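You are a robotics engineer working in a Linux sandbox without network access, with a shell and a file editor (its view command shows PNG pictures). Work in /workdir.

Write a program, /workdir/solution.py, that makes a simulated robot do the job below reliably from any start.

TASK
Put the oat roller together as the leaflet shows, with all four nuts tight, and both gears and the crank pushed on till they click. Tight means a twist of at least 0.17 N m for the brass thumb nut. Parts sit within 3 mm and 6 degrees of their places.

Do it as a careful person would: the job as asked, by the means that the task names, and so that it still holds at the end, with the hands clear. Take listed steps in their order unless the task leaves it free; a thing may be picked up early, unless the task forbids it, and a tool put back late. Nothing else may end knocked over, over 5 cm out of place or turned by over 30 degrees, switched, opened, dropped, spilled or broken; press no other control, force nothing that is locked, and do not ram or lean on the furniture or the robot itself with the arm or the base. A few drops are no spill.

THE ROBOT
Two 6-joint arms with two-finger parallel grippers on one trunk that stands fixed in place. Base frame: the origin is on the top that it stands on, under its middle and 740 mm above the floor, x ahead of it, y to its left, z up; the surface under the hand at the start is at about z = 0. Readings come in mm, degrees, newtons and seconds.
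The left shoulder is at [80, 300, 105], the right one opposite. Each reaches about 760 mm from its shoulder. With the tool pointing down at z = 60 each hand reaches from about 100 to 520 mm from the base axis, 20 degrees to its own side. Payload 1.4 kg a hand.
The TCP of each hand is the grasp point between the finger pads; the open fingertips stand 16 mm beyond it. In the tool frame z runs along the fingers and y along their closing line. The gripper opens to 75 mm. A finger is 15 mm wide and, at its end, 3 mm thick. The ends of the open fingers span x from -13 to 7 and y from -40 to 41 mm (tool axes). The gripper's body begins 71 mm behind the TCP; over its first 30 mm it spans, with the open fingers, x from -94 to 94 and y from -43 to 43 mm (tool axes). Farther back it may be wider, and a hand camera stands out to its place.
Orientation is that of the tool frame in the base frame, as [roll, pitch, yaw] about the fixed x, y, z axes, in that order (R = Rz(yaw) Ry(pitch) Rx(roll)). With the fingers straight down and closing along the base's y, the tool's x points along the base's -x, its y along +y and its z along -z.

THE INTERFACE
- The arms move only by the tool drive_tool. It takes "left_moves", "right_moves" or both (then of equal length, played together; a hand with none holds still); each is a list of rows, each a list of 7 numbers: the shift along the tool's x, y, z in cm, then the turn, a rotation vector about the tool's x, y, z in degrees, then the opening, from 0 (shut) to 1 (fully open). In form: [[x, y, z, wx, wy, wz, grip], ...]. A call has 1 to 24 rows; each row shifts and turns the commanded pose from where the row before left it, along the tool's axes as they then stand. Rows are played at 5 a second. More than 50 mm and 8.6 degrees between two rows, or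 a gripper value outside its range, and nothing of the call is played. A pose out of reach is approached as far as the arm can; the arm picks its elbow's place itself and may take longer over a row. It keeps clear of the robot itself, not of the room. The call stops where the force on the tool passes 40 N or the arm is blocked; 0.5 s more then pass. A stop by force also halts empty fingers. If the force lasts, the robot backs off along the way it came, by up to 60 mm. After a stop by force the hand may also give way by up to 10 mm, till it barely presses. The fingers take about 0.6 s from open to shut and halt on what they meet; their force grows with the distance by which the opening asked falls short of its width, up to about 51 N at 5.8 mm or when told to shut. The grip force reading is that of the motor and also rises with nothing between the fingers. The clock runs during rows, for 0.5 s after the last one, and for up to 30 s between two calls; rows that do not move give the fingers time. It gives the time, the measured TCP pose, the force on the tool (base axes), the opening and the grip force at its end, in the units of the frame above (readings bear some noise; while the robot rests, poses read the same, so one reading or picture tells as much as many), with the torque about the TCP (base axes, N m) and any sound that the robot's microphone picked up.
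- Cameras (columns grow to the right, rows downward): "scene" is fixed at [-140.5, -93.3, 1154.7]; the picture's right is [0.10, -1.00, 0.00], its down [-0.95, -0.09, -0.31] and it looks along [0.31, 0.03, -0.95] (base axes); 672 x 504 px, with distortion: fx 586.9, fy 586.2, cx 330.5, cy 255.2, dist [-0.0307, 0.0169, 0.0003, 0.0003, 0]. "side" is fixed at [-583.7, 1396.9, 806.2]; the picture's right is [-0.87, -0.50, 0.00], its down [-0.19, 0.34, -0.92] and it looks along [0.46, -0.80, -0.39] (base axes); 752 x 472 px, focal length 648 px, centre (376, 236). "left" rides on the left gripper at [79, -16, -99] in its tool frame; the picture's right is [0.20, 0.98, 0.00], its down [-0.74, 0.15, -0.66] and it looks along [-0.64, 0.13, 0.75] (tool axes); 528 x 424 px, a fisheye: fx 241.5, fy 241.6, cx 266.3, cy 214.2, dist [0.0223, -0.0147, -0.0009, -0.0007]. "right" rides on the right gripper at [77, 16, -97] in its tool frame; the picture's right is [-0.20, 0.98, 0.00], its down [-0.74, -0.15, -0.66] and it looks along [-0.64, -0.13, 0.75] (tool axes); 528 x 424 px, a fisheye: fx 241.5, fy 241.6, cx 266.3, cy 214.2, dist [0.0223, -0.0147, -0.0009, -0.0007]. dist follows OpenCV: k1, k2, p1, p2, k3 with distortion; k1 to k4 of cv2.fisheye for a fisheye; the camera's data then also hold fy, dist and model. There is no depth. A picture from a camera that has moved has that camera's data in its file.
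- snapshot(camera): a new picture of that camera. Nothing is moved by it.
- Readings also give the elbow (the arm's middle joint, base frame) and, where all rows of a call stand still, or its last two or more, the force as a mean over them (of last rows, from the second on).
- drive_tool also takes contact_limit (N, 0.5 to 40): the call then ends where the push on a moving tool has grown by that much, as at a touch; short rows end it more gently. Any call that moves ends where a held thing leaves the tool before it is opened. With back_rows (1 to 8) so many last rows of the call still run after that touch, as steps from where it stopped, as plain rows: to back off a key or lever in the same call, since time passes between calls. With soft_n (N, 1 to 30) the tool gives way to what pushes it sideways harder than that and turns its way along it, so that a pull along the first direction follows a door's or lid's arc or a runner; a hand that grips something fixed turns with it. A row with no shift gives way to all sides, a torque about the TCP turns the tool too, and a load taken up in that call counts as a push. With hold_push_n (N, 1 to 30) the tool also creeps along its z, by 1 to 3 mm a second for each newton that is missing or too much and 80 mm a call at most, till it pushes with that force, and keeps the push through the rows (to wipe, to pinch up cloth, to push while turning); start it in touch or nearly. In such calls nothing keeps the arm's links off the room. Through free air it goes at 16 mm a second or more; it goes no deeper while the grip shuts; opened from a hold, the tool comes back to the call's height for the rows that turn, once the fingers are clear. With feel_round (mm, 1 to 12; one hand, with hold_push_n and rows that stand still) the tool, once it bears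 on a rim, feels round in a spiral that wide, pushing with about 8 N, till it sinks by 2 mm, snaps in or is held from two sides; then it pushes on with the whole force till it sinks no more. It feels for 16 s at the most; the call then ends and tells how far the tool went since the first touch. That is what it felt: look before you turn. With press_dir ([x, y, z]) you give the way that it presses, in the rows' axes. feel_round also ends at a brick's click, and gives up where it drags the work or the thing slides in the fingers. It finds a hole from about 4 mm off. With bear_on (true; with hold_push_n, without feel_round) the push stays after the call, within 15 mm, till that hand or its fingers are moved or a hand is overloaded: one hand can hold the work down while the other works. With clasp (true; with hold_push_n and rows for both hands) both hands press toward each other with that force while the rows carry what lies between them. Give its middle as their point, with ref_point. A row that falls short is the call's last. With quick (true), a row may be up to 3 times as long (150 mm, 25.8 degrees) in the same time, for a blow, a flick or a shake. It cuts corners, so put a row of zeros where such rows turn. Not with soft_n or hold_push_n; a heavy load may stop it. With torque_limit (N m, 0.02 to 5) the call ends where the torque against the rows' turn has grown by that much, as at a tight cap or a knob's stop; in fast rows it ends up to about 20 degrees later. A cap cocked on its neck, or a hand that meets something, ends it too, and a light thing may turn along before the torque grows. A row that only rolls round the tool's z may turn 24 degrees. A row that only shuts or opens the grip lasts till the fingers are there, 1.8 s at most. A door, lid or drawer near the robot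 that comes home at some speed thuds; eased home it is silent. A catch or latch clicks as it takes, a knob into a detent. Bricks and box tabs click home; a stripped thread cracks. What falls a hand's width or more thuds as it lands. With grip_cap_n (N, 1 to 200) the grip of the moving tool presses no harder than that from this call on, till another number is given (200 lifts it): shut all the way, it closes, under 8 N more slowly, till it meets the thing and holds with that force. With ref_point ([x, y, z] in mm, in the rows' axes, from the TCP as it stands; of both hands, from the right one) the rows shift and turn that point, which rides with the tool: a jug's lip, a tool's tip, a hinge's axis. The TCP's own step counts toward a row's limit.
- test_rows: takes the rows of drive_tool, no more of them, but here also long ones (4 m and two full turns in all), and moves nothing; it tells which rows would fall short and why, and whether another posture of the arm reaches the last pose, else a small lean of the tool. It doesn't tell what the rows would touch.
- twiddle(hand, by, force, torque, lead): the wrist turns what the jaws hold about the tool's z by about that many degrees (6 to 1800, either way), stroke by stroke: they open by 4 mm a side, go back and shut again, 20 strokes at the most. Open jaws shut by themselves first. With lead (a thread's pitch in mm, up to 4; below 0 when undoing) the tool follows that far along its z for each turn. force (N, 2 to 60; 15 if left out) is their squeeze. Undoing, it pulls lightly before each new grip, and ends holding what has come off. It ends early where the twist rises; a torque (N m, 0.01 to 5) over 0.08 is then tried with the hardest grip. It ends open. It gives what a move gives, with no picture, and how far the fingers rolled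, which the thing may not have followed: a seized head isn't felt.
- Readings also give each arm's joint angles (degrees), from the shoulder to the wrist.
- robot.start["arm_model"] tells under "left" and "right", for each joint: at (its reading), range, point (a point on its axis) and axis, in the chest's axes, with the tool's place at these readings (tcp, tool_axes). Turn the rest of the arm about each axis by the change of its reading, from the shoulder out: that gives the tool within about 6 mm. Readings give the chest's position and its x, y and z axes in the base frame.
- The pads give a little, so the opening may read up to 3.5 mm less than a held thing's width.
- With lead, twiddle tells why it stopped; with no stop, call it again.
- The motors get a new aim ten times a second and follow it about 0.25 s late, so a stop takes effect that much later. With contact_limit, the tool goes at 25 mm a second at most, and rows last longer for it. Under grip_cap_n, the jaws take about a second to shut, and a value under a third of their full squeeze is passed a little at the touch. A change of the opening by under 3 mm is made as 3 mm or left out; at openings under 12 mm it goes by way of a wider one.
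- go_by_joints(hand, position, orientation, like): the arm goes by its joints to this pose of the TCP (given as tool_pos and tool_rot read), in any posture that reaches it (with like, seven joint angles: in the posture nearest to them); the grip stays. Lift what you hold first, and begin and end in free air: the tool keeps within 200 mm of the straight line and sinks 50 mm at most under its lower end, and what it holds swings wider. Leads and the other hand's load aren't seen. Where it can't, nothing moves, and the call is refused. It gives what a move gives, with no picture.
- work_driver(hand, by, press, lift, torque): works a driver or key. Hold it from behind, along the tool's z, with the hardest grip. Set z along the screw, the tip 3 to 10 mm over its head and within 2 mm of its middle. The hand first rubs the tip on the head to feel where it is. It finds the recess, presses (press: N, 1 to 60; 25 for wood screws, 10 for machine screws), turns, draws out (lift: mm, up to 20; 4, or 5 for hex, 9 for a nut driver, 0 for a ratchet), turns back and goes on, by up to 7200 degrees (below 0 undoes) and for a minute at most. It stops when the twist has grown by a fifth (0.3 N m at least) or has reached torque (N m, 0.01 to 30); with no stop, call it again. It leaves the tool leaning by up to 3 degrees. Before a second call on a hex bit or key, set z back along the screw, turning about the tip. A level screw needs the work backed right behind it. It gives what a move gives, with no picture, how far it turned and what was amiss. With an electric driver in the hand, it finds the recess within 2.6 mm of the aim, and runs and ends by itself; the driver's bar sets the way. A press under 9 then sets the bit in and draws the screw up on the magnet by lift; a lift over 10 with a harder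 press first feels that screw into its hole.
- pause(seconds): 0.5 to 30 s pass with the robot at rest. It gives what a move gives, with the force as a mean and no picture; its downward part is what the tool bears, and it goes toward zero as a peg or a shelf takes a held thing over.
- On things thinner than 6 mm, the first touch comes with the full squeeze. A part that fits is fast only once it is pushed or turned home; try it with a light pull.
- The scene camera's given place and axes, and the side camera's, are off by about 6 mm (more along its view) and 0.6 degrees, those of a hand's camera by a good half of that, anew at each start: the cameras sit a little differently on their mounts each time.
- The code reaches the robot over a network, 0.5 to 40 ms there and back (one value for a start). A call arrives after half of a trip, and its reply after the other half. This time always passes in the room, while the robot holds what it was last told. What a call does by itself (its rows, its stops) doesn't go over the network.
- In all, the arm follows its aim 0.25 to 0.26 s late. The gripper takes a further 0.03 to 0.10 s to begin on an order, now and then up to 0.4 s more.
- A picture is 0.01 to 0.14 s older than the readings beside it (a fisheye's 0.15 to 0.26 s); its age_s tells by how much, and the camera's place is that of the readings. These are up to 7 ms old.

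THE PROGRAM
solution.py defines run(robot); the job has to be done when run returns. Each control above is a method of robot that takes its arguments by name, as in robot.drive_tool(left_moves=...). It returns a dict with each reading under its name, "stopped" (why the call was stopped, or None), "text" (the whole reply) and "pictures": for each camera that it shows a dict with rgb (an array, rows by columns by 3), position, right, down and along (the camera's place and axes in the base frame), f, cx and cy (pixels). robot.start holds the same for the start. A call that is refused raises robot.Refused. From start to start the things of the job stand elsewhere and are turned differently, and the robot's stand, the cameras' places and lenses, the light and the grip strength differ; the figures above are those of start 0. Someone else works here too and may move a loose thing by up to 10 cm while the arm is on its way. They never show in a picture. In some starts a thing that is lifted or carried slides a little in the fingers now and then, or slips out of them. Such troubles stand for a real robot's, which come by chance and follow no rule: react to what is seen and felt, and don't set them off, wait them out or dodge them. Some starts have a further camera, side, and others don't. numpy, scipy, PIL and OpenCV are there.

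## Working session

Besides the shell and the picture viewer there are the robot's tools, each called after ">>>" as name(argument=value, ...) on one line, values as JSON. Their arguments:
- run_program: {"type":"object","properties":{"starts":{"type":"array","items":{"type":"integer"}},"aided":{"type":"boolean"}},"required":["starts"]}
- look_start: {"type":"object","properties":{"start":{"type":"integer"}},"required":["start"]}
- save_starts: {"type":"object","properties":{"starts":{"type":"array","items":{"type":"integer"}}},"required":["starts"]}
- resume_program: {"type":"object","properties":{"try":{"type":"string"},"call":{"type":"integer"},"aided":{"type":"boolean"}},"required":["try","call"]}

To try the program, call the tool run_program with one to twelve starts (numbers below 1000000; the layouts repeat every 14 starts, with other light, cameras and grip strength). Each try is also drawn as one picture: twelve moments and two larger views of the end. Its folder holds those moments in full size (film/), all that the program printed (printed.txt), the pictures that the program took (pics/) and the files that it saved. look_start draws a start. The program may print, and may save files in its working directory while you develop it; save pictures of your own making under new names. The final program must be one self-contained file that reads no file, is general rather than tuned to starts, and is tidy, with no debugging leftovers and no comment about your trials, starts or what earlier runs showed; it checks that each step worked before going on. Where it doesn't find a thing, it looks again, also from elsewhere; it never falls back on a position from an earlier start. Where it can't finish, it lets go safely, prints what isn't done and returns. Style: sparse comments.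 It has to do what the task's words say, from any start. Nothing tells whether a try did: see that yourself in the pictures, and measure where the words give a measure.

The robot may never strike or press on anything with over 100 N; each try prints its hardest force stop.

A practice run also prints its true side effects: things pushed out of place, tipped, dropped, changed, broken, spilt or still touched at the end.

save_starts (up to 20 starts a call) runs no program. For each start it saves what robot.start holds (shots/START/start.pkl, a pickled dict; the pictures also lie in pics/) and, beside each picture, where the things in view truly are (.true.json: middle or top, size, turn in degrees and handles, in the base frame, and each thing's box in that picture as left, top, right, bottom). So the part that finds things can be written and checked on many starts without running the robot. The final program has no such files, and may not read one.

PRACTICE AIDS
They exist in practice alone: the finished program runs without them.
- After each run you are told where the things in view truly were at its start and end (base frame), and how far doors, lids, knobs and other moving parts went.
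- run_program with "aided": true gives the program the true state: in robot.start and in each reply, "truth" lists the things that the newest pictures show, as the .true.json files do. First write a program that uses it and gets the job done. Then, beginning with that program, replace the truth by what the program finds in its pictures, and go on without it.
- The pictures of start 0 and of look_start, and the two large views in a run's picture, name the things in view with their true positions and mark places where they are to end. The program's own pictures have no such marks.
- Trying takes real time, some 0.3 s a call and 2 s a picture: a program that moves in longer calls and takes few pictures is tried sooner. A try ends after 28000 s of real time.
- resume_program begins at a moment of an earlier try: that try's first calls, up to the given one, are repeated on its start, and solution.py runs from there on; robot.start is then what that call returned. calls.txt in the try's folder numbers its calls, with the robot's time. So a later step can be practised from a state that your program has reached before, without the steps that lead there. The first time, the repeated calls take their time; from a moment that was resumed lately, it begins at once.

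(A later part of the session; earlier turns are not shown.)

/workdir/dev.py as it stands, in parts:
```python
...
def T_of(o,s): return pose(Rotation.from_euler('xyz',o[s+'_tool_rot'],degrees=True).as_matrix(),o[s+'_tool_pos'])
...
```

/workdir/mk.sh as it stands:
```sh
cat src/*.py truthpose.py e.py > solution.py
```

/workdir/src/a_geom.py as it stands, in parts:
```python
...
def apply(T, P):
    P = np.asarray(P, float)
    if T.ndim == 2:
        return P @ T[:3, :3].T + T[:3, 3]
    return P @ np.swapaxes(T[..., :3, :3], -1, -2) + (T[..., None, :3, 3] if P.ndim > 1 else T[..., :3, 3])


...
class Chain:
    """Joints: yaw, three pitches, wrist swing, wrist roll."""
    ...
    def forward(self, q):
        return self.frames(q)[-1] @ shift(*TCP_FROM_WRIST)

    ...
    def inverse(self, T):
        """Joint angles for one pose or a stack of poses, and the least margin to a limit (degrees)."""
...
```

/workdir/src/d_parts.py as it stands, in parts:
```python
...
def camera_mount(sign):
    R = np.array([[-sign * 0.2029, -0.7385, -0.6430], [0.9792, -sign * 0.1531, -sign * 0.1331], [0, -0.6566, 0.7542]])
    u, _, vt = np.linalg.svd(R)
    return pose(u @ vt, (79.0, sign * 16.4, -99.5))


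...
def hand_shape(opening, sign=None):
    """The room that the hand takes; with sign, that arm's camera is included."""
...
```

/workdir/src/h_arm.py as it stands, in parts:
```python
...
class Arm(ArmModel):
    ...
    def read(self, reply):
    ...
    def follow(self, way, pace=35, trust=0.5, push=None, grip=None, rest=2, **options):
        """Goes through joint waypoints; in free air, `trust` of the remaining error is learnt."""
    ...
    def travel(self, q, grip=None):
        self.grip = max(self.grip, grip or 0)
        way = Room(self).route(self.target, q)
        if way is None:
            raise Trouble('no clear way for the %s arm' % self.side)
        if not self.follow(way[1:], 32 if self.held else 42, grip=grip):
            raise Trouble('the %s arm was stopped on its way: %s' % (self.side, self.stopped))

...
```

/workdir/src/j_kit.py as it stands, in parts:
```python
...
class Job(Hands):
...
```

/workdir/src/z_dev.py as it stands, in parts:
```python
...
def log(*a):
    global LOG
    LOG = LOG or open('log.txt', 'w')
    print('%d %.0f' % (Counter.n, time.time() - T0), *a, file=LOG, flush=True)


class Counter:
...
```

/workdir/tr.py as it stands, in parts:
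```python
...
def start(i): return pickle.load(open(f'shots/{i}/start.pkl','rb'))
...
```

```bash
cd /workdir && cat src/z_dev.py mock.py m1.py m2.py m3.py m4.py dev.py truthpose.py tr.py vw.py e.py
```

```text
import pickle, time, os, traceback
np.set_printoptions(suppress=True, linewidth=250, precision=2)
LOG = None
T0 = time.time()


def log(*a):
    global LOG
    LOG = LOG or open('log.txt', 'w')
    print('%d %.0f' % (Counter.n, time.time() - T0), *a, file=LOG, flush=True)


class Counter:
    n, pics, truth = 0, 0, {}

    def __init__(self, robot):
        self.robot, self.start, self.Refused = robot, robot.start, robot.Refused

    def __getattr__(self, name):
        def call(**kw):
            r = getattr(self.robot, name)(**kw)
            Counter.n += 1
            Counter.last = r
            return r
        return call


def note(self, reply):
    odd = [l for l in reply.get('text', '').split('\n') if l and not l.startswith(('left_', 'right_', 'chest', 'clock', 'picture', 'stops so far')) and 'joints allow' not in l]
    if odd and 'pictures' in reply and not reply['pictures']: log('   !', odd)


def drawn(self, tracks, before):
    log('  look', self.side, 'pic%d' % Counter.n, np.round(gap(before, self.camera), 1), ' '.join('%s%.0f' % (getattr(t.thing, 'kind', 'F')[:3], t.quality * 100) for t in tracks))
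    os.makedirs('ov', exist_ok=True)
    im = cv2.resize((255 * (self.view.rgb[..., ::-1] / 255) ** 0.7).astype(np.uint8), None, fx=2, fy=2, interpolation=cv2.INTER_CUBIC)
    for t in tracks:
        for p in t.uv: im[int(np.clip(2 * p[1] + 1, 0, 847)), int(np.clip(2 * p[0] + 1, 0, 1055))] = (0, 255, 0) if t.quality > 0.38 else (0, 0, 255)
    cv2.imwrite('ov/%d.jpg' % Counter.n, im, [1, 92])


Arm.note, Arm.drawn = note, drawn


class Saver(pickle.Pickler):
    def persistent_id(self, o):
        if isinstance(o, Counter): return 'robot'
        if isinstance(o, View): return 'none'
        if isinstance(o, type) and globals().get(o.__name__) is o and o.__module__ == Job.__module__: return 'class ' + o.__name__
        if isinstance(o, Shape): return 'shape ' + next(k for k in list(COUNT) + list(ROLLERS) if shape_of(k) is o)


class Loader(pickle.Unpickler):
    def persistent_load(self, k):
        return self.robot if k == 'robot' else None if k == 'none' else globals()[k[6:]] if k.startswith('class') else shape_of(k[6:])


def checkpoint(job, name):
    log('CHECKPOINT', name, 'call', Counter.n)
    with open('ck_%s.pkl' % name, 'wb') as f: Saver(f).dump((job, Counter.n))


def restore(path, robot):
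    l = Loader(open(path, 'rb')); l.robot = robot
    job, Counter.n = l.load()
    return job


def aided_start(job, robot):
    things = {(t['name'], tuple(t['centre'])): t for t in robot.start['truth']}
    for i in range(14):
        known = {(t['name'], tuple(t['centre'])): t for f in glob.glob('/workdir/shots/%d/pics/*.true.json' % i) + glob.glob('/workdir/shots/%d/pics/*.true.json' % (i + 14)) for t in json.load(open(f))['things']}
        if len(set(known) & set(things)) > 5: things.update(known); break
    if os.path.exists('/workdir/more/%d.json' % i): things.update({(t['name'], tuple(t['centre'])): t for t in json.load(open('/workdir/more/%d.json' % i))})
    rng = np.random.default_rng(0)
    for k, T in true_world(list(things.values())):
        t = Thing(job.world, k, T); job.world.things.append(t); job.world.put_on_table(t, moved(T, np.r_[rng.normal(size=2) * 1.5, 0]), 2, 2)
    log('things', len(job.world.things))


import glob, json


def truth_fix(job, kind):
    r = job.robot.snapshot(camera='scene')
    for k, T in true_world(r['truth']):
        if k == kind and T[2, 3] < 30:
            t = min(job.loose(k), key=lambda t: gap(t.pose, T)[0])
            if 10 < gap(t.pose, T)[0] < 130: log('TRUTH FIX', k, T[:3, 3]); job.world.put_on_table(t, T, 2, 2)


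def show_truth(job, *names):
    r = job.robot.snapshot(camera='scene'); B = inv([T for k, T in true_world(r['truth']) if k == 'base'][0])
    log('TRUTH base', inv(B)[:2, 3], round(yaw_of(inv(B))), *['%s%s%d' % (KIND[t['name']][:3], np.round(apply(B, t['centre']), 1), t['yaw']) for t in r['truth'] if KIND.get(t['name']) in names and np.abs(apply(B, t['centre'])[:2]).max() < 110])


def dev_step(job, step):
    for _ in range(3):
        try:
            getattr(job, step)(); break
        except Trouble as e:
            log('TROUBLE', e)
            if 'not where' not in str(e): raise
            for a in job.arms: job.park(a)
            truth_fix(job, str(e)[4:].split(' is')[0])
    checkpoint(job, step)
# kinematic stand-in for the robot: no pictures, perfect tracking; for debugging the planner
exec(open('dev.py').read())
import os; os.makedirs('/tmp/mock',exist_ok=True)
class Mock:
    class Refused(Exception): pass
    def __init__(s,st):
        s.start=st; s.T={k:T_of(st,k) for k in('left','right')}; s.g={k:75. for k in s.T}; s.job=None; s.rows=0
    def reply(s):
        r={'text':'','stopped':None,'pictures':{}}
        for k,T in s.T.items():
            r.update({k+'_tool_pos':T[:3,3].copy(),k+'_tool_rot':Rotation.from_matrix(T[:3,:3]).as_euler('xyz',degrees=True),k+'_opening':s.g[k],k+'_finger_force':0,k+'_force':[0,0,0],k+'_wrist_torque':[0,0,0.4]})
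        return r
    def drive_tool(s,**kw):
        for k in s.T:
            for r in kw.get(k+'_moves',[]):
                m=3 if kw.get('quick') else 1; assert np.linalg.norm(r[:3])<=5*m and np.linalg.norm(r[3:6])<=8.6*m
                s.T[k]=nudge(s.T[k],np.r_[np.radians(r[3:6]),np.array(r[:3])*10]); s.g[k]=r[6]*75; s.rows+=1
                if r[6]==0: s.g[k]=s.width
        return s.reply()
def fake_look(self,things=None):
    Counter.pics+=1
    for t in self.world.things: t.match=0.9
Arm.look=fake_look
STIFFNESS=STIFFNESS*1e4
_pick=Hands.pick
def pick(self,arm,thing,choices,i):
    self.robot.robot.width=choices.grips[i].width; return _pick(self,arm,thing,choices,i)
Hands.pick=pick
def log(*a):
    if a[0] not in('settle','closed','in hand','bite','down','slide','push','on','tighten','  more','SEATED'): print('%d %.1f'%(Counter.n,time.time()-T0),*a)
def show_truth(*a): pass
def mock_job(i,leaf):
    st=start(i); st['truth']=truth(i); robot=Counter(Mock(st)); job=Job(robot); aided_start(job,robot)
    job.world.things.append(Thing(job.world,'leaflet',leaf)); return job
if __name__=='__main__':
    job=mock_job(4,shift(621,77,0))
    for step in ('frames','box','rollers','bars'): getattr(job,step)()
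    print(Counter.pics,job.robot.robot.rows)
exec(open('mock.py').read().split("if __name__")[0])
job=mock_job(4,shift(621,77,0))
for step in ('frames','box','rollers','bars','nuts','gears','crank','hopper','lid'): getattr(job,step)()
print(Counter.pics,job.robot.robot.rows)
exec(open('mock.py').read().split("if __name__")[0])
def assemble(job,upto=99):
    W=job.world; B=job.base
    L=[('frame',rz(a)@shift(STUD_X,0,PLATE)) for a in(0,180)]+[('box',shift(0,0,PLATE)),('fluted roller',shift(0,-16,SHAFT_Z)),('black roller',shift(0,16,SHAFT_Z))]+[('bar',shift(a*39,0,FRAME_TOP)) for a in(-1,1)]+[('nut',shift(*s,BAR_TOP)) for s in STUDS]+[('white gear',shift(48,16,SHAFT_Z)@ry(90)),('brass gear',shift(48,-16,SHAFT_Z)@ry(90))]
    for k,T in L[:upto]:
        if job.loose(k):
            t=job.loose(k)[0]; t.rel,t.parent,t.fitted=T,B,True
if __name__=='__main__':
  job=mock_job(4,shift(621,77,0)); assemble(job)
  th=job.loose('crank')[0]; place=job.shaft('crank',-16,61,74)(); g=grips_of('crank')
  for arm in job.arms:
    room=Room(arm,(th,),alone=True); c=place_choices(room,'crank',place,g)
    for i in np.flatnonzero(c.bound<np.inf):
        P=c.paths[i,0]
        print(arm.side,g[i].centre,g[i].tool[:3,2],g[i].tool[:3,0],round(c.bound[i],2),np.round([room.hand_gap(T,13) for T in P],1),room.ball_gaps(arm.joints_for(P,False)[0],False).min())
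exec(open('mock.py').read().split("if __name__")[0])
def mock_from(path):
    st=start(4); m=Mock(st); robot=Counter(m); job=restore(path,robot)
    for a in job.arms: m.T[a.side]=a.aim.copy(); m.g[a.side]=a.grip
    return job
if __name__=='__main__':
    job=mock_from('runs/018_start4/ck_lid.pkl')
    _r=Room.route
    def route(self,a,b):
        w=_r(self,a,b)
        if w is None:
            print('FAIL',a,b,self.ball_gaps(np.array([a,b])).min(1)); pickle.dump((a,b),open('/tmp/ab.pkl','wb'))
            g=self.ball_gaps(np.array([a,b])); print(np.round(g[1])); print(np.round(arm_balls(self.arm,b)[0][np.argsort(g[1])[:6]]))
            for lift,pull in product((40,90,150,230),(0,.35,1)):
                q=self.raised(b,lift,pull); Q=np.linspace(b,q,8); print(lift,pull,np.round(q),np.round(self.ball_gaps(Q).min(1)),self.ball_gaps(Q).argmin(1))
        return w
    Room.route=route
    job.gears()
exec(open('mock.py').read().split("if __name__")[0])
Mock.snapshot=lambda s,**k:{'truth':[]}
Mock.width=5.8
exec(open('e.py').read())
for n in sys.argv[1:]:
    st=start(int(n)); st['truth']=truth(int(n)); run(Mock(st))
import glob,pickle,time,json,sys
for f in sorted(glob.glob('/workdir/src/*.py')): exec(compile(open(f).read(),f,'exec'))
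from tr import *
np.set_printoptions(suppress=True,linewidth=200,precision=2)
exec(open('/workdir/truthpose.py').read())
def T_of(o,s): return pose(Rotation.from_euler('xyz',o[s+'_tool_rot'],degrees=True).as_matrix(),o[s+'_tool_pos'])
def tile(ims,n):
    ims=list(ims)
    while len(ims)%n: ims.append(ims[0]*0)
    return np.vstack([np.hstack(ims[i:i+n]) for i in range(0,len(ims),n)])
def gam(im,g=0.7): return (255*(im/255.)**g).astype(np.uint8)
KIND={'oat roller base':'base','side frame':'frame','bearing bar':'bar','fluted roller':'fluted roller','black roller':'black roller','oat hopper':'hopper','hopper lid':'lid','flake box':'box','brass gear':'brass gear','white gear':'white gear','roller crank':'crank','brass thumb nut':'nut'}
def true_pose(t):
    k=KIND[t['name']]; x,y,z=t['centre']; a=t['yaw']
    if k=='frame': return shift(x,y,0)@rz(a)@shift(-7)
    if k=='box': return shift(x,y,0)@rz(a)@shift(0,10.5)
    if k=='fluted roller': return shift(x,y,25.5)@rz(a+90)@shift(-14)
    if k=='black roller': return shift(x,y,25.5)@rz(a+90)@shift(-7)
    if k=='crank': return shift(x,y,11)@rz(a-90)@rx(90)@shift(-30.5,0,27.5)
    return shift(x,y,0)@rz(a)
def true_world(tr):
    W=[(KIND[t['name']],true_pose(t)) for t in tr if t['name'] in KIND]; d=dict(W)
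    if 'fluted roller' in d and 'black roller' in d:
        c=(d['fluted roller'][:3,3]+d['black roller'][:3,3])/2; W.append(('cradle',pose(d['fluted roller'][:3,:3],[c[0],c[1],0])))
    return W
import json,glob,pickle,numpy as np
def truth(i):
    T={}
    for f in glob.glob(f'shots/{i}/pics/*.true.json'):
        for t in json.load(open(f))['things']:
            T[(t['name'],tuple(t['centre']))]=t
    return sorted(T.values(),key=lambda t:t['name'])
def start(i): return pickle.load(open(f'shots/{i}/start.pkl','rb'))
if __name__=='__main__':
    ab={'oat roller base':'BASE','side frame':'fr','bearing bar':'bar','fluted roller':'flu','black roller':'blk','oat hopper':'hop','hopper lid':'lid','flake box':'box','brass gear':'bg','white gear':'wg','roller crank':'crk','brass thumb nut':'nut'}
    for i in range(14):
        s=start(i)
        print(i,list(s['pictures']),'cam',s['pictures']['scene']['position'],round(s['pictures']['scene']['f']),s['pictures']['scene']['rgb'].shape[:2],s['pictures']['left']['rgb'].shape[:2],round(s['pictures']['left']['f']),s['pictures']['left'].get('model'))
        print('   ',' '.join(f"{ab.get(t['name'],t['name'])}({t['centre'][0]:.0f},{t['centre'][1]:.0f},{t['yaw']:.0f})" for t in truth(i)))
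exec(open('src/a_geom.py').read())
import pickle
from scipy.optimize import least_squares
def rect(pic,Pc,fov=50,size=440,up=None):
    "pinhole view centred on the camera-frame point Pc"
    L=Lens(pic); z=unit(Pc); u=np.array([0,1.,0]) if up is None else up
    x=unit(np.cross(-u,z)); y=np.cross(z,x); f=size/2/np.tan(np.radians(fov/2))
    g=(np.mgrid[:size,:size]-size/2)/f
    m=L.project(z+g[1][...,None]*x+g[0][...,None]*y).astype(np.float32)
    return cv2.remap(pic['rgb'][...,::-1].copy(),m[...,0],m[...,1],cv2.INTER_CUBIC)
def tile(ims,n):
    ims=list(ims)
    while len(ims)%n: ims.append(ims[0]*0)
    return np.vstack([np.hstack(ims[i:i+n]) for i in range(0,len(ims),n)])
def gam(im,g=0.7): return (255*(im/255.)**g).astype(np.uint8)
def run(robot):
    robot=Counter(robot)
    try:
        job=Job(robot); aided_start(job,robot)
        for a in job.arms:
            a.look(); a.look()
        b=job.base; x=b.pose[0,3]
        def tang(stud,d): return unit(np.cross(UP,b.pose[:3,:3]@np.r_[stud,0]))[:2]*d
        def tr(*kinds):
            r=robot.snapshot(camera='scene'); log('TRUTH',[(KIND[t['name']],t['centre'],t['yaw']) for t in r['truth'] if KIND.get(t['name']) in kinds])
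        def go(f,*a):
            try: f(job,*a)
            except Exception: log(traceback.format_exc()[-400:])
        if x>650:
            for _ in range(2):
                stud=np.array(min(STUDS,key=lambda s:np.linalg.norm(apply(b.pose,(*s,0))-[60,-300,0])))
                go(haul,stud,unit([60,-300]-b.pose[:2,3])*50); tr('base')
            go(haul,stud,tang(stud,-70)); tr('base')
            stud=np.array(min(STUDS,key=lambda s:np.linalg.norm(apply(b.pose,(*s,0))-[60,-300,0])))
            go(haul,stud,tang(stud,-70)); tr('base')
        elif abs(x-338)<10:
            for stud,d in (((-39,-42),-60),((39,42),-90),((-39,42),-40)):
                go(haul,np.array(stud),tang(stud,d)); tr('base')
        for k in ('lid','crank','white gear','brass gear'):
            t=job.loose(k)[0]
            if np.hypot(*(t.middle[:2]-[60,-300]))>660: go(draw_in,t); tr(k)
    except Exception: log(traceback.format_exc())
```

View /workdir/start0/pics/000_scene.png

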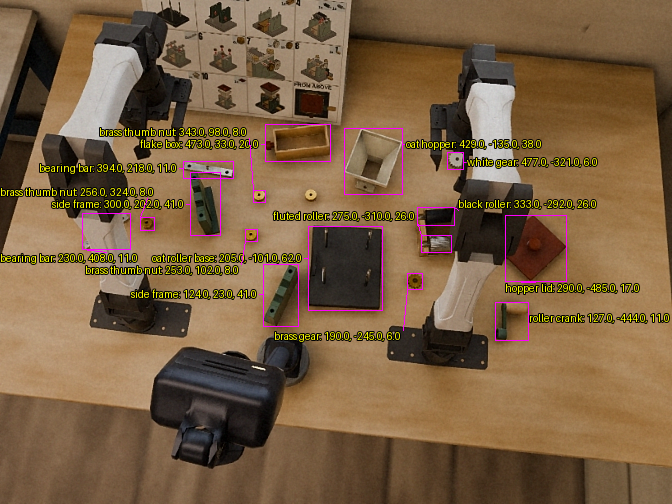

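```bash
cd /workdir && python3 tr.py; ls more runs; ls runs/003_start0 runs/020*; ls shots/0 shots/0/pics; cat shots/0/pics/*scene.true.json | head -60
```

```text
0 ['scene', 'right', 'left', 'side'] cam [-140.5  -93.3 1154.7] 587 (504, 672) (424, 528) 242 fisheye
    bar(394,218,-4) bar(230,408,-134) blk(333,-292,-169) bg(190,-245,75) nut(343,98,111) nut(253,102,91) nut(256,324,29) box(473,33,-166) flu(275,-310,-169) lid(290,-485,-42) hop(429,-135,166) BASE(205,-101,3) crk(127,-444,2) fr(300,202,-70) fr(124,23,73) wg(477,-321,146)
1 ['scene', 'right', 'left', 'side'] cam [ 228.7  394.8 1161.3] 489 (504, 672) (424, 528) 242 fisheye
    bar(589,205,48) bar(304,498,7) blk(157,27,131) bg(51,91,-161) nut(585,423,36) nut(681,239,-45) nut(387,394,23) box(454,33,172) flu(112,68,131) lid(215,-257,-114) hop(334,-85,122) BASE(343,227,-125) crk(51,-141,-37) fr(523,149,-133) fr(653,359,-40) wg(-56,-104,1)
2 ['scene', 'right', 'left', 'side'] cam [  64.1   18.3 1216.7] 489 (504, 672) (424, 528) 242 fisheye
    bar(491,61,-33) bar(190,-7,-65) blk(334,-545,172) bg(54,-605,-77) nut(300,-186,-15) nut(330,-20,141) nut(157,86,179) box(448,-84,50) flu(274,-544,172) lid(464,-728,178) hop(528,-543,63) BASE(230,-333,-63) crk(206,-777,5) fr(411,-301,164) fr(162,-134,101) wg(103,-523,-141)
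3 ['scene', 'right', 'left', 'side'] cam [  54.4  -37.5 1219.8] 474 (504, 672) (424, 528) 242 fisheye
    bar(456,66,79) bar(298,-109,-16) blk(311,-542,168) bg(102,-506,124) nut(330,28,180) nut(151,-253,-53) nut(337,144,-15) box(440,-118,157) flu(251,-536,168) lid(600,-564,-8) hop(421,-506,13) BASE(371,-335,164) crk(338,-805,-13) fr(186,-350,126) fr(130,-116,-37) wg(424,-619,-175)
4 ['scene', 'right', 'left', 'side'] cam [-112.8 -118.2 1123.4] 484 (504, 672) (424, 528) 242 fisheye
    bar(287,168,-1) bar(337,17,-103) blk(293,-386,-180) bg(249,-666,-7) nut(201,253,-12) nut(540,17,107) nut(312,274,-173) box(463,-86,-94) flu(233,-394,-180) lid(502,-442,65) hop(517,-214,57) BASE(277,-183,179) crk(170,-580,-16) fr(112,-100,9) fr(475,261,5) wg(368,-297,129)
5 ['scene', 'right', 'left', 'side'] cam [ 111.3   37.4 1155.4] 469 (504, 672) (424, 528) 242 fisheye
    bar(193,460,100) bar(375,371,146) blk(329,-235,-146) bg(95,-161,26) nut(254,171,-136) nut(129,36,114) nut(518,418,-179) box(328,190,-1) flu(283,-274,-146) lid(477,-357,-170) hop(513,-103,162) BASE(322,-45,-84) crk(173,-416,16) fr(128,-88,-92) fr(495,232,-171) wg(309,-497,122)
6 ['scene', 'right', 'left', 'side'] cam [ 320.3 -619.1 1263.4] 487 (504, 672) (424, 528) 242 fisheye
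    bar(50,-97,106) bar(281,-95,38) blk(509,-501,-152) bg(557,-342,120) nut(130,-52,90) nut(287,-238,-80) nut(231,122,95) box(370,47,-168) flu(459,-535,-152) lid(815,-265,-179) hop(466,-270,-63) BASE(347,-382,145) crk(642,-552,40) fr(396,-151,142) fr(134,136,122) wg(695,-644,-35)
7 ['scene', 'right', 'left', 'side'] cam [-812.8 -169.4  941.7] 623 (504, 672) (424, 528) 242 fisheye
    bar(345,214,-18) bar(-65,127,33) blk(573,-262,-112) bg(456,-215,-83) nut(114,-108,134) nut(235,-122,141) nut(323,-55,141) box(449,107,-144) flu(557,-321,-112) lid(693,-438,-46) hop(424,-101,121) BASE(703,-115,42) crk(573,-528,38) fr(320,-213,-88) fr(148,1,-143) wg(357,-358,-174)
8 ['scene', 'right', 'left', 'side'] cam [  50.8 -410.  1217.7] 514 (504, 672) (424, 528) 242 fisheye
    bar(163,77,-17) bar(92,-44,-20) blk(459,-504,-155) bg(776,-459,-163) nut(189,-164,86) nut(53,60,52) nut(303,-122,143) box(292,-3,162) flu(408,-536,-155) lid(664,-296,-108) hop(543,-381,-31) BASE(239,-421,168) crk(693,-569,33) fr(372,-182,-29) fr(149,-104,-29) wg(721,-414,162)
9 ['scene', 'right', 'left', 'side'] cam [ 330.7 -287.4 1211.5] 534 (504, 672) (424, 528) 242 fisheye
    bar(111,118,112) bar(-33,142,92) blk(501,-357,-102) bg(399,-307,88) nut(348,155,108) nut(261,263,36) nut(348,57,-180) box(470,-24,129) flu(496,-417,-102) lid(696,-259,-120) hop(586,-119,56) BASE(326,-174,47) crk(720,-446,10) fr(182,-135,143) fr(152,21,99) wg(511,-211,2)
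10 ['scene', 'right', 'left', 'side'] cam [  51.7 -395.5 1489.4] 631 (504, 672) (424, 528) 242 fisheye
    bar(347,-368,-92) bar(328,71,-56) blk(625,-342,-114) bg(501,-407,44) nut(227,-47,-180) nut(477,42,-54) nut(302,-296,174) box(395,-34,43) flu(607,-400,-114) lid(824,-309,-35) hop(566,-74,-57) BASE(481,-222,-42) crk(676,-565,46) fr(162,-246,44) fr(169,202,89) wg(377,-534,-149)
11 ['scene', 'right', 'left', 'side'] cam [ 407.9 -283.5 1256.9] 530 (504, 672) (424, 528) 242 fisheye
    bar(139,52,-107) bar(298,-128,-89) blk(482,-542,-162) bg(532,-408,120) nut(19,120,-29) nut(399,-20,-35) nut(292,122,-176) box(453,-271,108) flu(427,-568,-162) lid(764,-534,108) hop(694,-324,-145) BASE(288,-434,-157) crk(552,-639,34) fr(160,-213,-40) fr(97,-120,-113) wg(701,-676,-70)
12 ['scene', 'right', 'left', 'side'] cam [ -66.3 -379.7 1482.7] 658 (504, 672) (424, 528) 242 fisheye
    bar(-34,127,62) bar(315,139,18) blk(502,-352,-106) bg(789,-500,-153) nut(129,226,-2) nut(170,116,-143) nut(421,26,-109) box(501,-120,25) flu(493,-412,-106) lid(767,-161,-80) hop(295,-383,-138) BASE(338,-169,-45) crk(619,-583,52) fr(171,-228,-54) fr(223,-15,-97) wg(772,-384,108)
13 ['scene', 'right', 'left', 'side'] cam [ 528.9  -91.1 1215. ] 551 (504, 672) (424, 528) 242 fisheye
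    bar(269,-317,-127) bar(89,105,144) blk(477,-269,-118) bg(555,-212,144) nut(166,-163,-11) nut(188,325,95) nut(189,65,16) box(389,45,142) flu(455,-325,-118) lid(742,-273,1) hop(684,-110,40) BASE(498,-59,46) crk(760,-437,54) fr(263,-83,-118) fr(119,-17,-48) wg(323,-260,-14)
more:
4.json

runs:
002_start0
003_start0
004_start0
005_start0
005_start14
007_start0
008_start4
009_start4
010_start4
011_start18
011_start4
012_start4
013_start4
014_start4
015_start4
016_start4
017_start18
017_start4
018_start18
018_start4
019_start4
020_start11
020_start12
020_start13
020_start7
runs/003_start0:
calls.txt
film
film.png
log.txt
pics
printed.txt
shots.pkl
solution.py

runs/020_start11:
calls.txt
film
film.png
log.txt
ov
pics
printed.txt
solution.py

runs/020_start12:
calls.txt
film
film.png
log.txt
ov
pics
printed.txt
solution.py

runs/020_start13:
calls.txt
film
film.png
log.txt
ov
pics
printed.txt
solution.py

runs/020_start7:
calls.txt
film
film.png
log.txt
ov
pics
printed.txt
solution.py
shots/0:
pics
start.pkl

shots/0/pics:
000_left.json
000_left.png
000_left.true.json
000_right.json
000_right.png
000_right.true.json
000_scene.json
000_scene.png
000_scene.true.json
000_side.json
000_side.png
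000_side.true.json
{"time_s": 0.0, "things": [{"name": "oat roller base", "centre": [205.0, -101.0, 62.0], "size": [170.0, 144.0, 124.0], "yaw": 3.0, "tilt": 0, "foot_top_z": [0.0, 124.0], "box": [308, 226, 382, 310]}, {"name": "side frame", "centre": [300.0, 202.0, 41.0], "size": [30.0, 108.0, 82.0], "yaw": -70.0, "tilt": 0, "foot_top_z": [0.0, 82.0], "box": [190, 172, 220, 235]}, {"name": "bearing bar", "centre": [394.0, 218.0, 11.0], "size": [16.0, 108.0, 21.0], "yaw": -4.0, "tilt": 0, "foot_top_z": [0.0, 21.0], "box": [183, 161, 233, 178]}, {"name": "side frame", "centre": [124.0, 23.0, 41.0], "size": [30.0, 108.0, 82.0], "yaw": 73.0, "tilt": 0, "foot_top_z": [0.0, 82.0], "box": [263, 264, 298, 326]}, {"name": "bearing bar", "centre": [230.0, 408.0, 11.0], "size": [16.0, 108.0, 21.0], "yaw": -134.0, "tilt": 0, "foot_top_z": [0.0, 21.0], "box": [82, 213, 130, 249]}, {"name": "fluted roller", "centre": [275.0, -310.0, 26.0], "size": [31.0, 31.0, 120.0], "yaw": -169.0, "tilt": 90, "foot_top_z": [8.0, 43.0], "box": [421, 235, 451, 252]}, {"name": "black roller", "centre": [333.0, -292.0, 26.0], "size": [31.0, 31.0, 106.0], "yaw": -169.0, "tilt": 90, "foot_top_z": [8.0, 43.0], "box": [417, 207, 454, 225]}, {"name": "oat hopper", "centre": [429.0, -135.0, 38.0], "size": [108.0, 92.0, 76.0], "yaw": 166.0, "tilt": 0, "foot_top_z": [0.0, 76.0], "box": [344, 128, 402, 194]}, {"name": "hopper lid", "centre": [290.0, -485.0, 17.0], "size": [112.0, 96.0, 33.0], "yaw": -42.0, "tilt": 0, "foot_top_z": [0.0, 33.0], "box": [505, 215, 566, 281]}, {"name": "flake box", "centre": [473.0, 33.0, 20.0], "size": [58.0, 138.0, 40.0], "yaw": -166.0, "tilt": 0, "foot_top_z": [0.0, 40.0], "box": [265, 124, 330, 161]}, {"name": "brass gear", "centre": [190.0, -245.0, 6.0], "size": [27.0, 27.0, 12.0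], "yaw": 75.0, "tilt": 0, "foot_top_z": [0.0, 12.0], "box": [407, 273, 422, 289]}, {"name": "white gear", "centre": [477.0, -321.0, 6.0], "size": [35.0, 35.0, 12.0], "yaw": 146.0, "tilt": 0, "foot_top_z": [0.0, 12.0], "box": [447, 152, 463, 169]}, {"name": "roller crank", "centre": [127.0, -444.0, 11.0], "size": [77.0, 22.0, 61.0], "yaw": 2.0, "tilt": 90, "foot_top_z": [0.0, 22.0], "box": [495, 302, 528, 340]}, {"name": "brass thumb nut", "centre": [343.0, 98.0, 8.0], "size": [24.0, 24.0, 15.0], "yaw": 111.0, "tilt": 0, "foot_top_z": [0.0, 15.0], "box": [253, 190, 265, 202]}, {"name": "brass thumb nut", "centre": [253.0, 102.0, 8.0], "size": [24.0, 24.0, 15.0], "yaw": 91.0, "tilt": 0, "foot_top_z": [0.0, 15.0], "box": [245, 229, 257, 241]}, {"name": "brass thumb nut", "centre": [256.0, 324.0, 8.0], "size": [24.0, 24.0, 15.0], "yaw": 29.0, "tilt": 0, "foot_top_z": [0.0, 15.0], "box": [140, 217, 154, 230]}]}
```

```bash
cd /workdir && cat col.py; cat > /tmp/s.py <<'E'
exec(open('dev.py').read())
for i in range(28):
    s=start(i); out=[]
    for side in('left','right'):
        T=T_of(s,side); q=Chain(side).inverse(T)[0]; out.append('%s z%s q%s'%(np.round(T[:3,3]),np.round(T[:3,2],1),np.round(q)))
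    if i<16: print(i,*out, s['left_opening'])
c=Chain('right')
for q in ([0,-28,95,55,90,0],[0,-10,70,75,90,0],[0,0,60,80,90,0],[0,-20,70,80,90,0],[0,10,60,70,90,0],[0,-20,80,60,90,0]):
    T=c.forward(np.array(q,float)); C=T@camera_mount(1.); print(q,np.round(T[:3,3]),np.round(T[:3,2],2),'cam',np.round(C[:3,3]),np.round(C[:3,2],2))
E
python3 /tmp/s.py
```

```text
exec(open('ba_lib.py').read()); exec(open('src/c_view.py').read()); np.set_printoptions(suppress=True,linewidth=200)
for i in range(14):
    o=start(i); print(i,end=' ')
    for c in ('scene','left','right'):
        im=o['pictures'][c]['rgb'].reshape(-1,3).astype(float)
        p=o['pictures'][c]; L=Lens(p); C=camera_pose(p)
        P=np.array([t['centre'] for t in truth(i)]); P=np.vstack([P+d for d in np.random.randn(40,3)*60]); P[:,2]=0
        Pc=apply(inv(C),P); uv=L.project(Pc); v=View(p); ok=v.inside(Pc,uv)
        print(np.median(lookup(v.rgb,uv[ok]),0).round(),round(v.floor,1),end='  ')
    print()
0 [398. 298. 133.] z[-0. -0. -1.] q[ 0. 25. 72. 83. 90.  0.] [ 397. -298.  132.] z[-0.  0. -1.] q[ 0. 25. 72. 83. 90.  1.] 75.0
1 [398. 298. 134.] z[ 0. -0. -1.] q[ 0. 25. 72. 83. 90.  0.] [ 398. -298.  131.] z[ 0.  0. -1.] q[ 0. 25. 73. 82. 90.  0.] 75.1
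2 [398. 298. 123.] z[ 0. -0. -1.] q[ 0. 25. 75. 80. 90.  0.] [ 399. -298.  131.] z[ 0.  0. -1.] q[ 0. 25. 73. 82. 90.  0.] 75.0
3 [399. 298. 126.] z[ 0. -0. -1.] q[ 0. 25. 74. 81. 90.  0.] [ 158. -539.  131.] z[-0. -0. -1.] q[-59.   1. 102.  77.  90. -59.] 74.9
4 [397. 298. 131.] z[-0. -0. -1.] q[ 0. 25. 73. 83. 90.  0.] [ 399. -298.  131.] z[ 0.  0. -1.] q[ 0. 25. 73. 82. 90.  0.] 74.9
5 [398. 298. 135.] z[ 0. -0. -1.] q[ 0. 25. 72. 83. 90.  0.] [ 398. -298.  131.] z[ 0.  0. -1.] q[ 0. 25. 73. 82. 90.  0.] 75.0
6 [238. 462. 131.] z[-0.  0. -1.] q[-36.   1. 102.  77.  90. -36.] [ 159. -540.  131.] z[-0. -0. -1.] q[-59.   1. 102.  76.  90. -59.] 75.0
7 [389. 220. 132.] z[ 0. -0. -1.] q[12. 25. 73. 82. 90. 12.] [ 398. -298.  131.] z[ 0.  0. -1.] q[ 0. 25. 73. 82. 90.  0.] 75.0
8 [308. 298. 181.] z[ 0.5 -0.  -0.9] q[  0. -21. 111.  61.  90.   1.] [ 159. -538.  131.] z[-0. -0. -1.] q[-59.   1. 102.  77.  90. -59.] 75.1
9 [300. 242. 131.] z[-0. -0. -1.] q[12.  4. 99. 77. 90. 11.] [ 398. -298.  131.] z[ 0.  0. -1.] q[ 0. 25. 73. 82. 90. -0.] 74.9
10 [300. 242. 131.] z[-0. -0. -1.] q[11.  4. 99. 77. 90. 11.] [ 398. -298.  131.] z[-0.  0. -1.] q[ 0. 25. 73. 82. 90.  0.] 75.0
11 [300. 242. 131.] z[-0. -0. -1.] q[11.  4. 99. 77. 90. 11.] [ 159. -539.  131.] z[-0. -0. -1.] q[-59.   1. 102.  76.  90. -59.] 75.0
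12 [299. 242. 137.] z[-0. -0. -1.] q[11.  4. 98. 78. 90. 11.] [ 398. -298.  131.] z[ 0.  0. -1.] q[ 0. 25. 73. 82. 90.  0.] 75.1
13 [387. 220. 142.] z[-0. -0. -1.] q[12. 25. 70. 85. 90. 12.] [ 398. -298.  131.] z[-0.  0. -1.] q[ 0. 25. 72. 83. 90.  0.] 75.1
14 [398. 298. 133.] z[-0. -0. -1.] q[ 0. 25. 72. 83. 90.  0.] [ 397. -298.  131.] z[-0.  0. -1.] q[ 0. 25. 73. 83. 90.  1.] 75.0
15 [398. 298. 134.] z[ 0. -0. -1.] q[ 0. 25. 72. 83. 90.  0.] [ 398. -298.  131.] z[ 0.  0. -1.] q[ 0. 25. 73. 82. 90.  0.] 75.1
[0, -28, 95, 55, 90, 0] [ 338. -300.  324.] [ 0.85  0.   -0.53] cam [ 212. -284.  310.] [ 0.98 -0.13  0.15]
[0, -10, 70, 75, 90, 0] [ 355. -300.  338.] [ 0.71  0.   -0.71] cam [ 229. -284.  353.] [ 0.99 -0.13 -0.08]
[0, 0, 60, 80, 90, 0] [ 383. -300.  331.] [ 0.64  0.   -0.77] cam [ 258. -284.  356.] [ 0.98 -0.13 -0.16]
[0, -20, 70, 80, 90, 0] [ 294. -300.  368.] [ 0.77  0.   -0.64] cam [ 167. -284.  372.] [ 0.99 -0.13  0.01]
[0, 10, 60, 70, 90, 0] [ 456. -300.  293.] [ 0.64  0.   -0.77] cam [ 332. -284.  318.] [ 0.98 -0.13 -0.16]
[0, -20, 80, 60, 90, 0] [ 358. -300.  369.] [ 0.87  0.   -0.5 ] cam [ 232. -284.  350.] [ 0.97 -0.13  0.18]
```

```bash
cd /workdir && cat > /tmp/s.py <<'E'
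exec(open('dev.py').read())
c=Chain('right')
for q in ([0,-20,70,82,90,110],[0,-20,70,82,90,-110],[0,-10,75,82,90,110],[0,-15,85,82,90,110],[0,-15,85,82,90,0],[0,5,60,82,90,110],[0,5,60,82,90,-110],[0,25,45,82,90,110],[0,25,45,82,90,0],[0,-15,75,82,60,110],[0,-15,75,82,120,110],[0,-15,75,82,120,-110],[0,-15,75,82,60,-110]):
    T=c.forward(np.array(q,float)); C=T@camera_mount(1.); low=apply(T,hand_shape(75,1.).hull)
    g=C[:3,3]-C[:3,2]*C[2,3]/C[2,2]
    print(q,np.round(T[:3,3]),np.round(T[:3,2],2),'cam',np.round(C[:3,3]),np.round(C[:3,2],2),'hits',np.round(g[:2]),'low',low[:,2].min().round(),'r',np.hypot(low[:,0]-60,low[:,1]+300).max().round())
E
python3 /tmp/s.py
```

```text
[0, -20, 70, 82, 90, 110] [ 327. -258.  407.] [ 0.74  0.   -0.67] cam [ 282. -190.  505.] [ 0.33 -0.56 -0.76] hits [ 501. -560.] low 366.0 r 308.0
[0, -20, 70, 82, 90, -110] [ 327. -342.  407.] [ 0.74  0.   -0.67] cam [ 261. -421.  482.] [ 0.5   0.65 -0.58] hits [678. 123.] low 366.0 r 308.0
[0, -10, 75, 82, 90, 110] [ 374. -258.  329.] [ 0.54  0.   -0.84] cam [ 356. -190.  436.] [ 0.12 -0.56 -0.82] hits [ 420. -487.] low 294.0 r 359.0
[0, -15, 85, 82, 90, 110] [ 347. -258.  295.] [ 0.47  0.   -0.88] cam [ 338. -190.  403.] [ 0.05 -0.56 -0.83] hits [ 362. -462.] low 262.0 r 333.0
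[0, -15, 85, 82, 90, 0] [ 295. -300.  267.] [ 0.47  0.   -0.88] cam [ 179. -284.  318.] [ 0.92 -0.13 -0.36] hits [ 984. -400.] low 250.0 r 297.0
[0, 5, 60, 82, 90, 110] [ 443. -258.  333.] [ 0.54  0.   -0.84] cam [ 425. -190.  439.] [ 0.12 -0.56 -0.82] hits [ 490. -489.] low 297.0 r 427.0
[0, 5, 60, 82, 90, -110] [ 443. -342.  333.] [ 0.54  0.   -0.84] cam [ 399. -421.  422.] [ 0.33  0.65 -0.68] hits [603. -20.] low 297.0 r 427.0
[0, 25, 45, 82, 90, 110] [ 527. -258.  279.] [ 0.47  0.   -0.88] cam [ 518. -190.  387.] [ 0.05 -0.56 -0.83] hits [ 541. -451.] low 246.0 r 512.0
[0, 25, 45, 82, 90, 0] [ 475. -300.  251.] [ 0.47  0.   -0.88] cam [ 359. -284.  302.] [ 0.92 -0.13 -0.36] hits [1124. -394.] low 234.0 r 474.0
[0, -15, 75, 82, 60, 110] [ 327. -181.  388.] [ 0.53  0.5  -0.68] cam [ 286. -171.  509.] [ 0.3  -0.11 -0.95] hits [ 449. -229.] low 345.0 r 333.0
[0, -15, 75, 82, 120, 110] [ 353. -347.  355.] [ 0.53 -0.5  -0.68] cam [ 354. -238.  422.] [-0.04 -0.86 -0.51] hits [ 319. -955.] low 314.0 r 337.0
[0, -15, 75, 82, 120, -110] [ 327. -419.  388.] [ 0.53 -0.5  -0.68] cam [ 259. -438.  495.] [ 0.53  0.19 -0.83] hits [ 573. -328.] low 345.0 r 333.0
[0, -15, 75, 82, 60, -110] [ 353. -253.  355.] [ 0.53  0.5  -0.68] cam [ 333. -372.  399.] [ 0.13  0.94 -0.32] hits [494. 811.] low 314.0 r 337.0
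```

```bash
cd /workdir
cat > e.py <<'E'
def run(robot):
    robot=Counter(robot); shots=[]
    try:
        job=Job(robot)
        def snap(cam):
            r=robot.snapshot(camera=cam); shots.append(dict(cam=cam,pic=r['pictures'][cam],q=[a.q.copy() for a in job.arms],opening=[a.opening for a in job.arms],truth=r.get('truth')))
        shots.append(dict(cam='scene',pic=robot.start['pictures']['scene'],q=[a.q.copy() for a in job.arms],opening=[a.opening for a in job.arms],truth=robot.start.get('truth')))
        for a in job.arms: a.follow([np.array([a.q[0],-20,70,80,90,a.q[5]])],42)
        for a in job.arms: a.travel(np.array([-75,-20,70,80,90,0.]))
        snap('scene')
        for a in job.arms:
            for q in ([-50,-15,75,82,60,110],[5,-15,75,82,60,110],[60,-15,75,82,60,110])+(([5,15,45,82,60,110],) if a.side=='right' else ()):
                a.travel(np.array(q,float)); snap(a.side)
                if q[0]==60: snap('scene')
            a.travel(np.array([-75,-20,70,80,90,0.]))
    except Exception: log(traceback.format_exc())
    pickle.dump(shots,open('shots.pkl','wb')); log('end')
E
sh mk.sh
```

```text
(no output)
```

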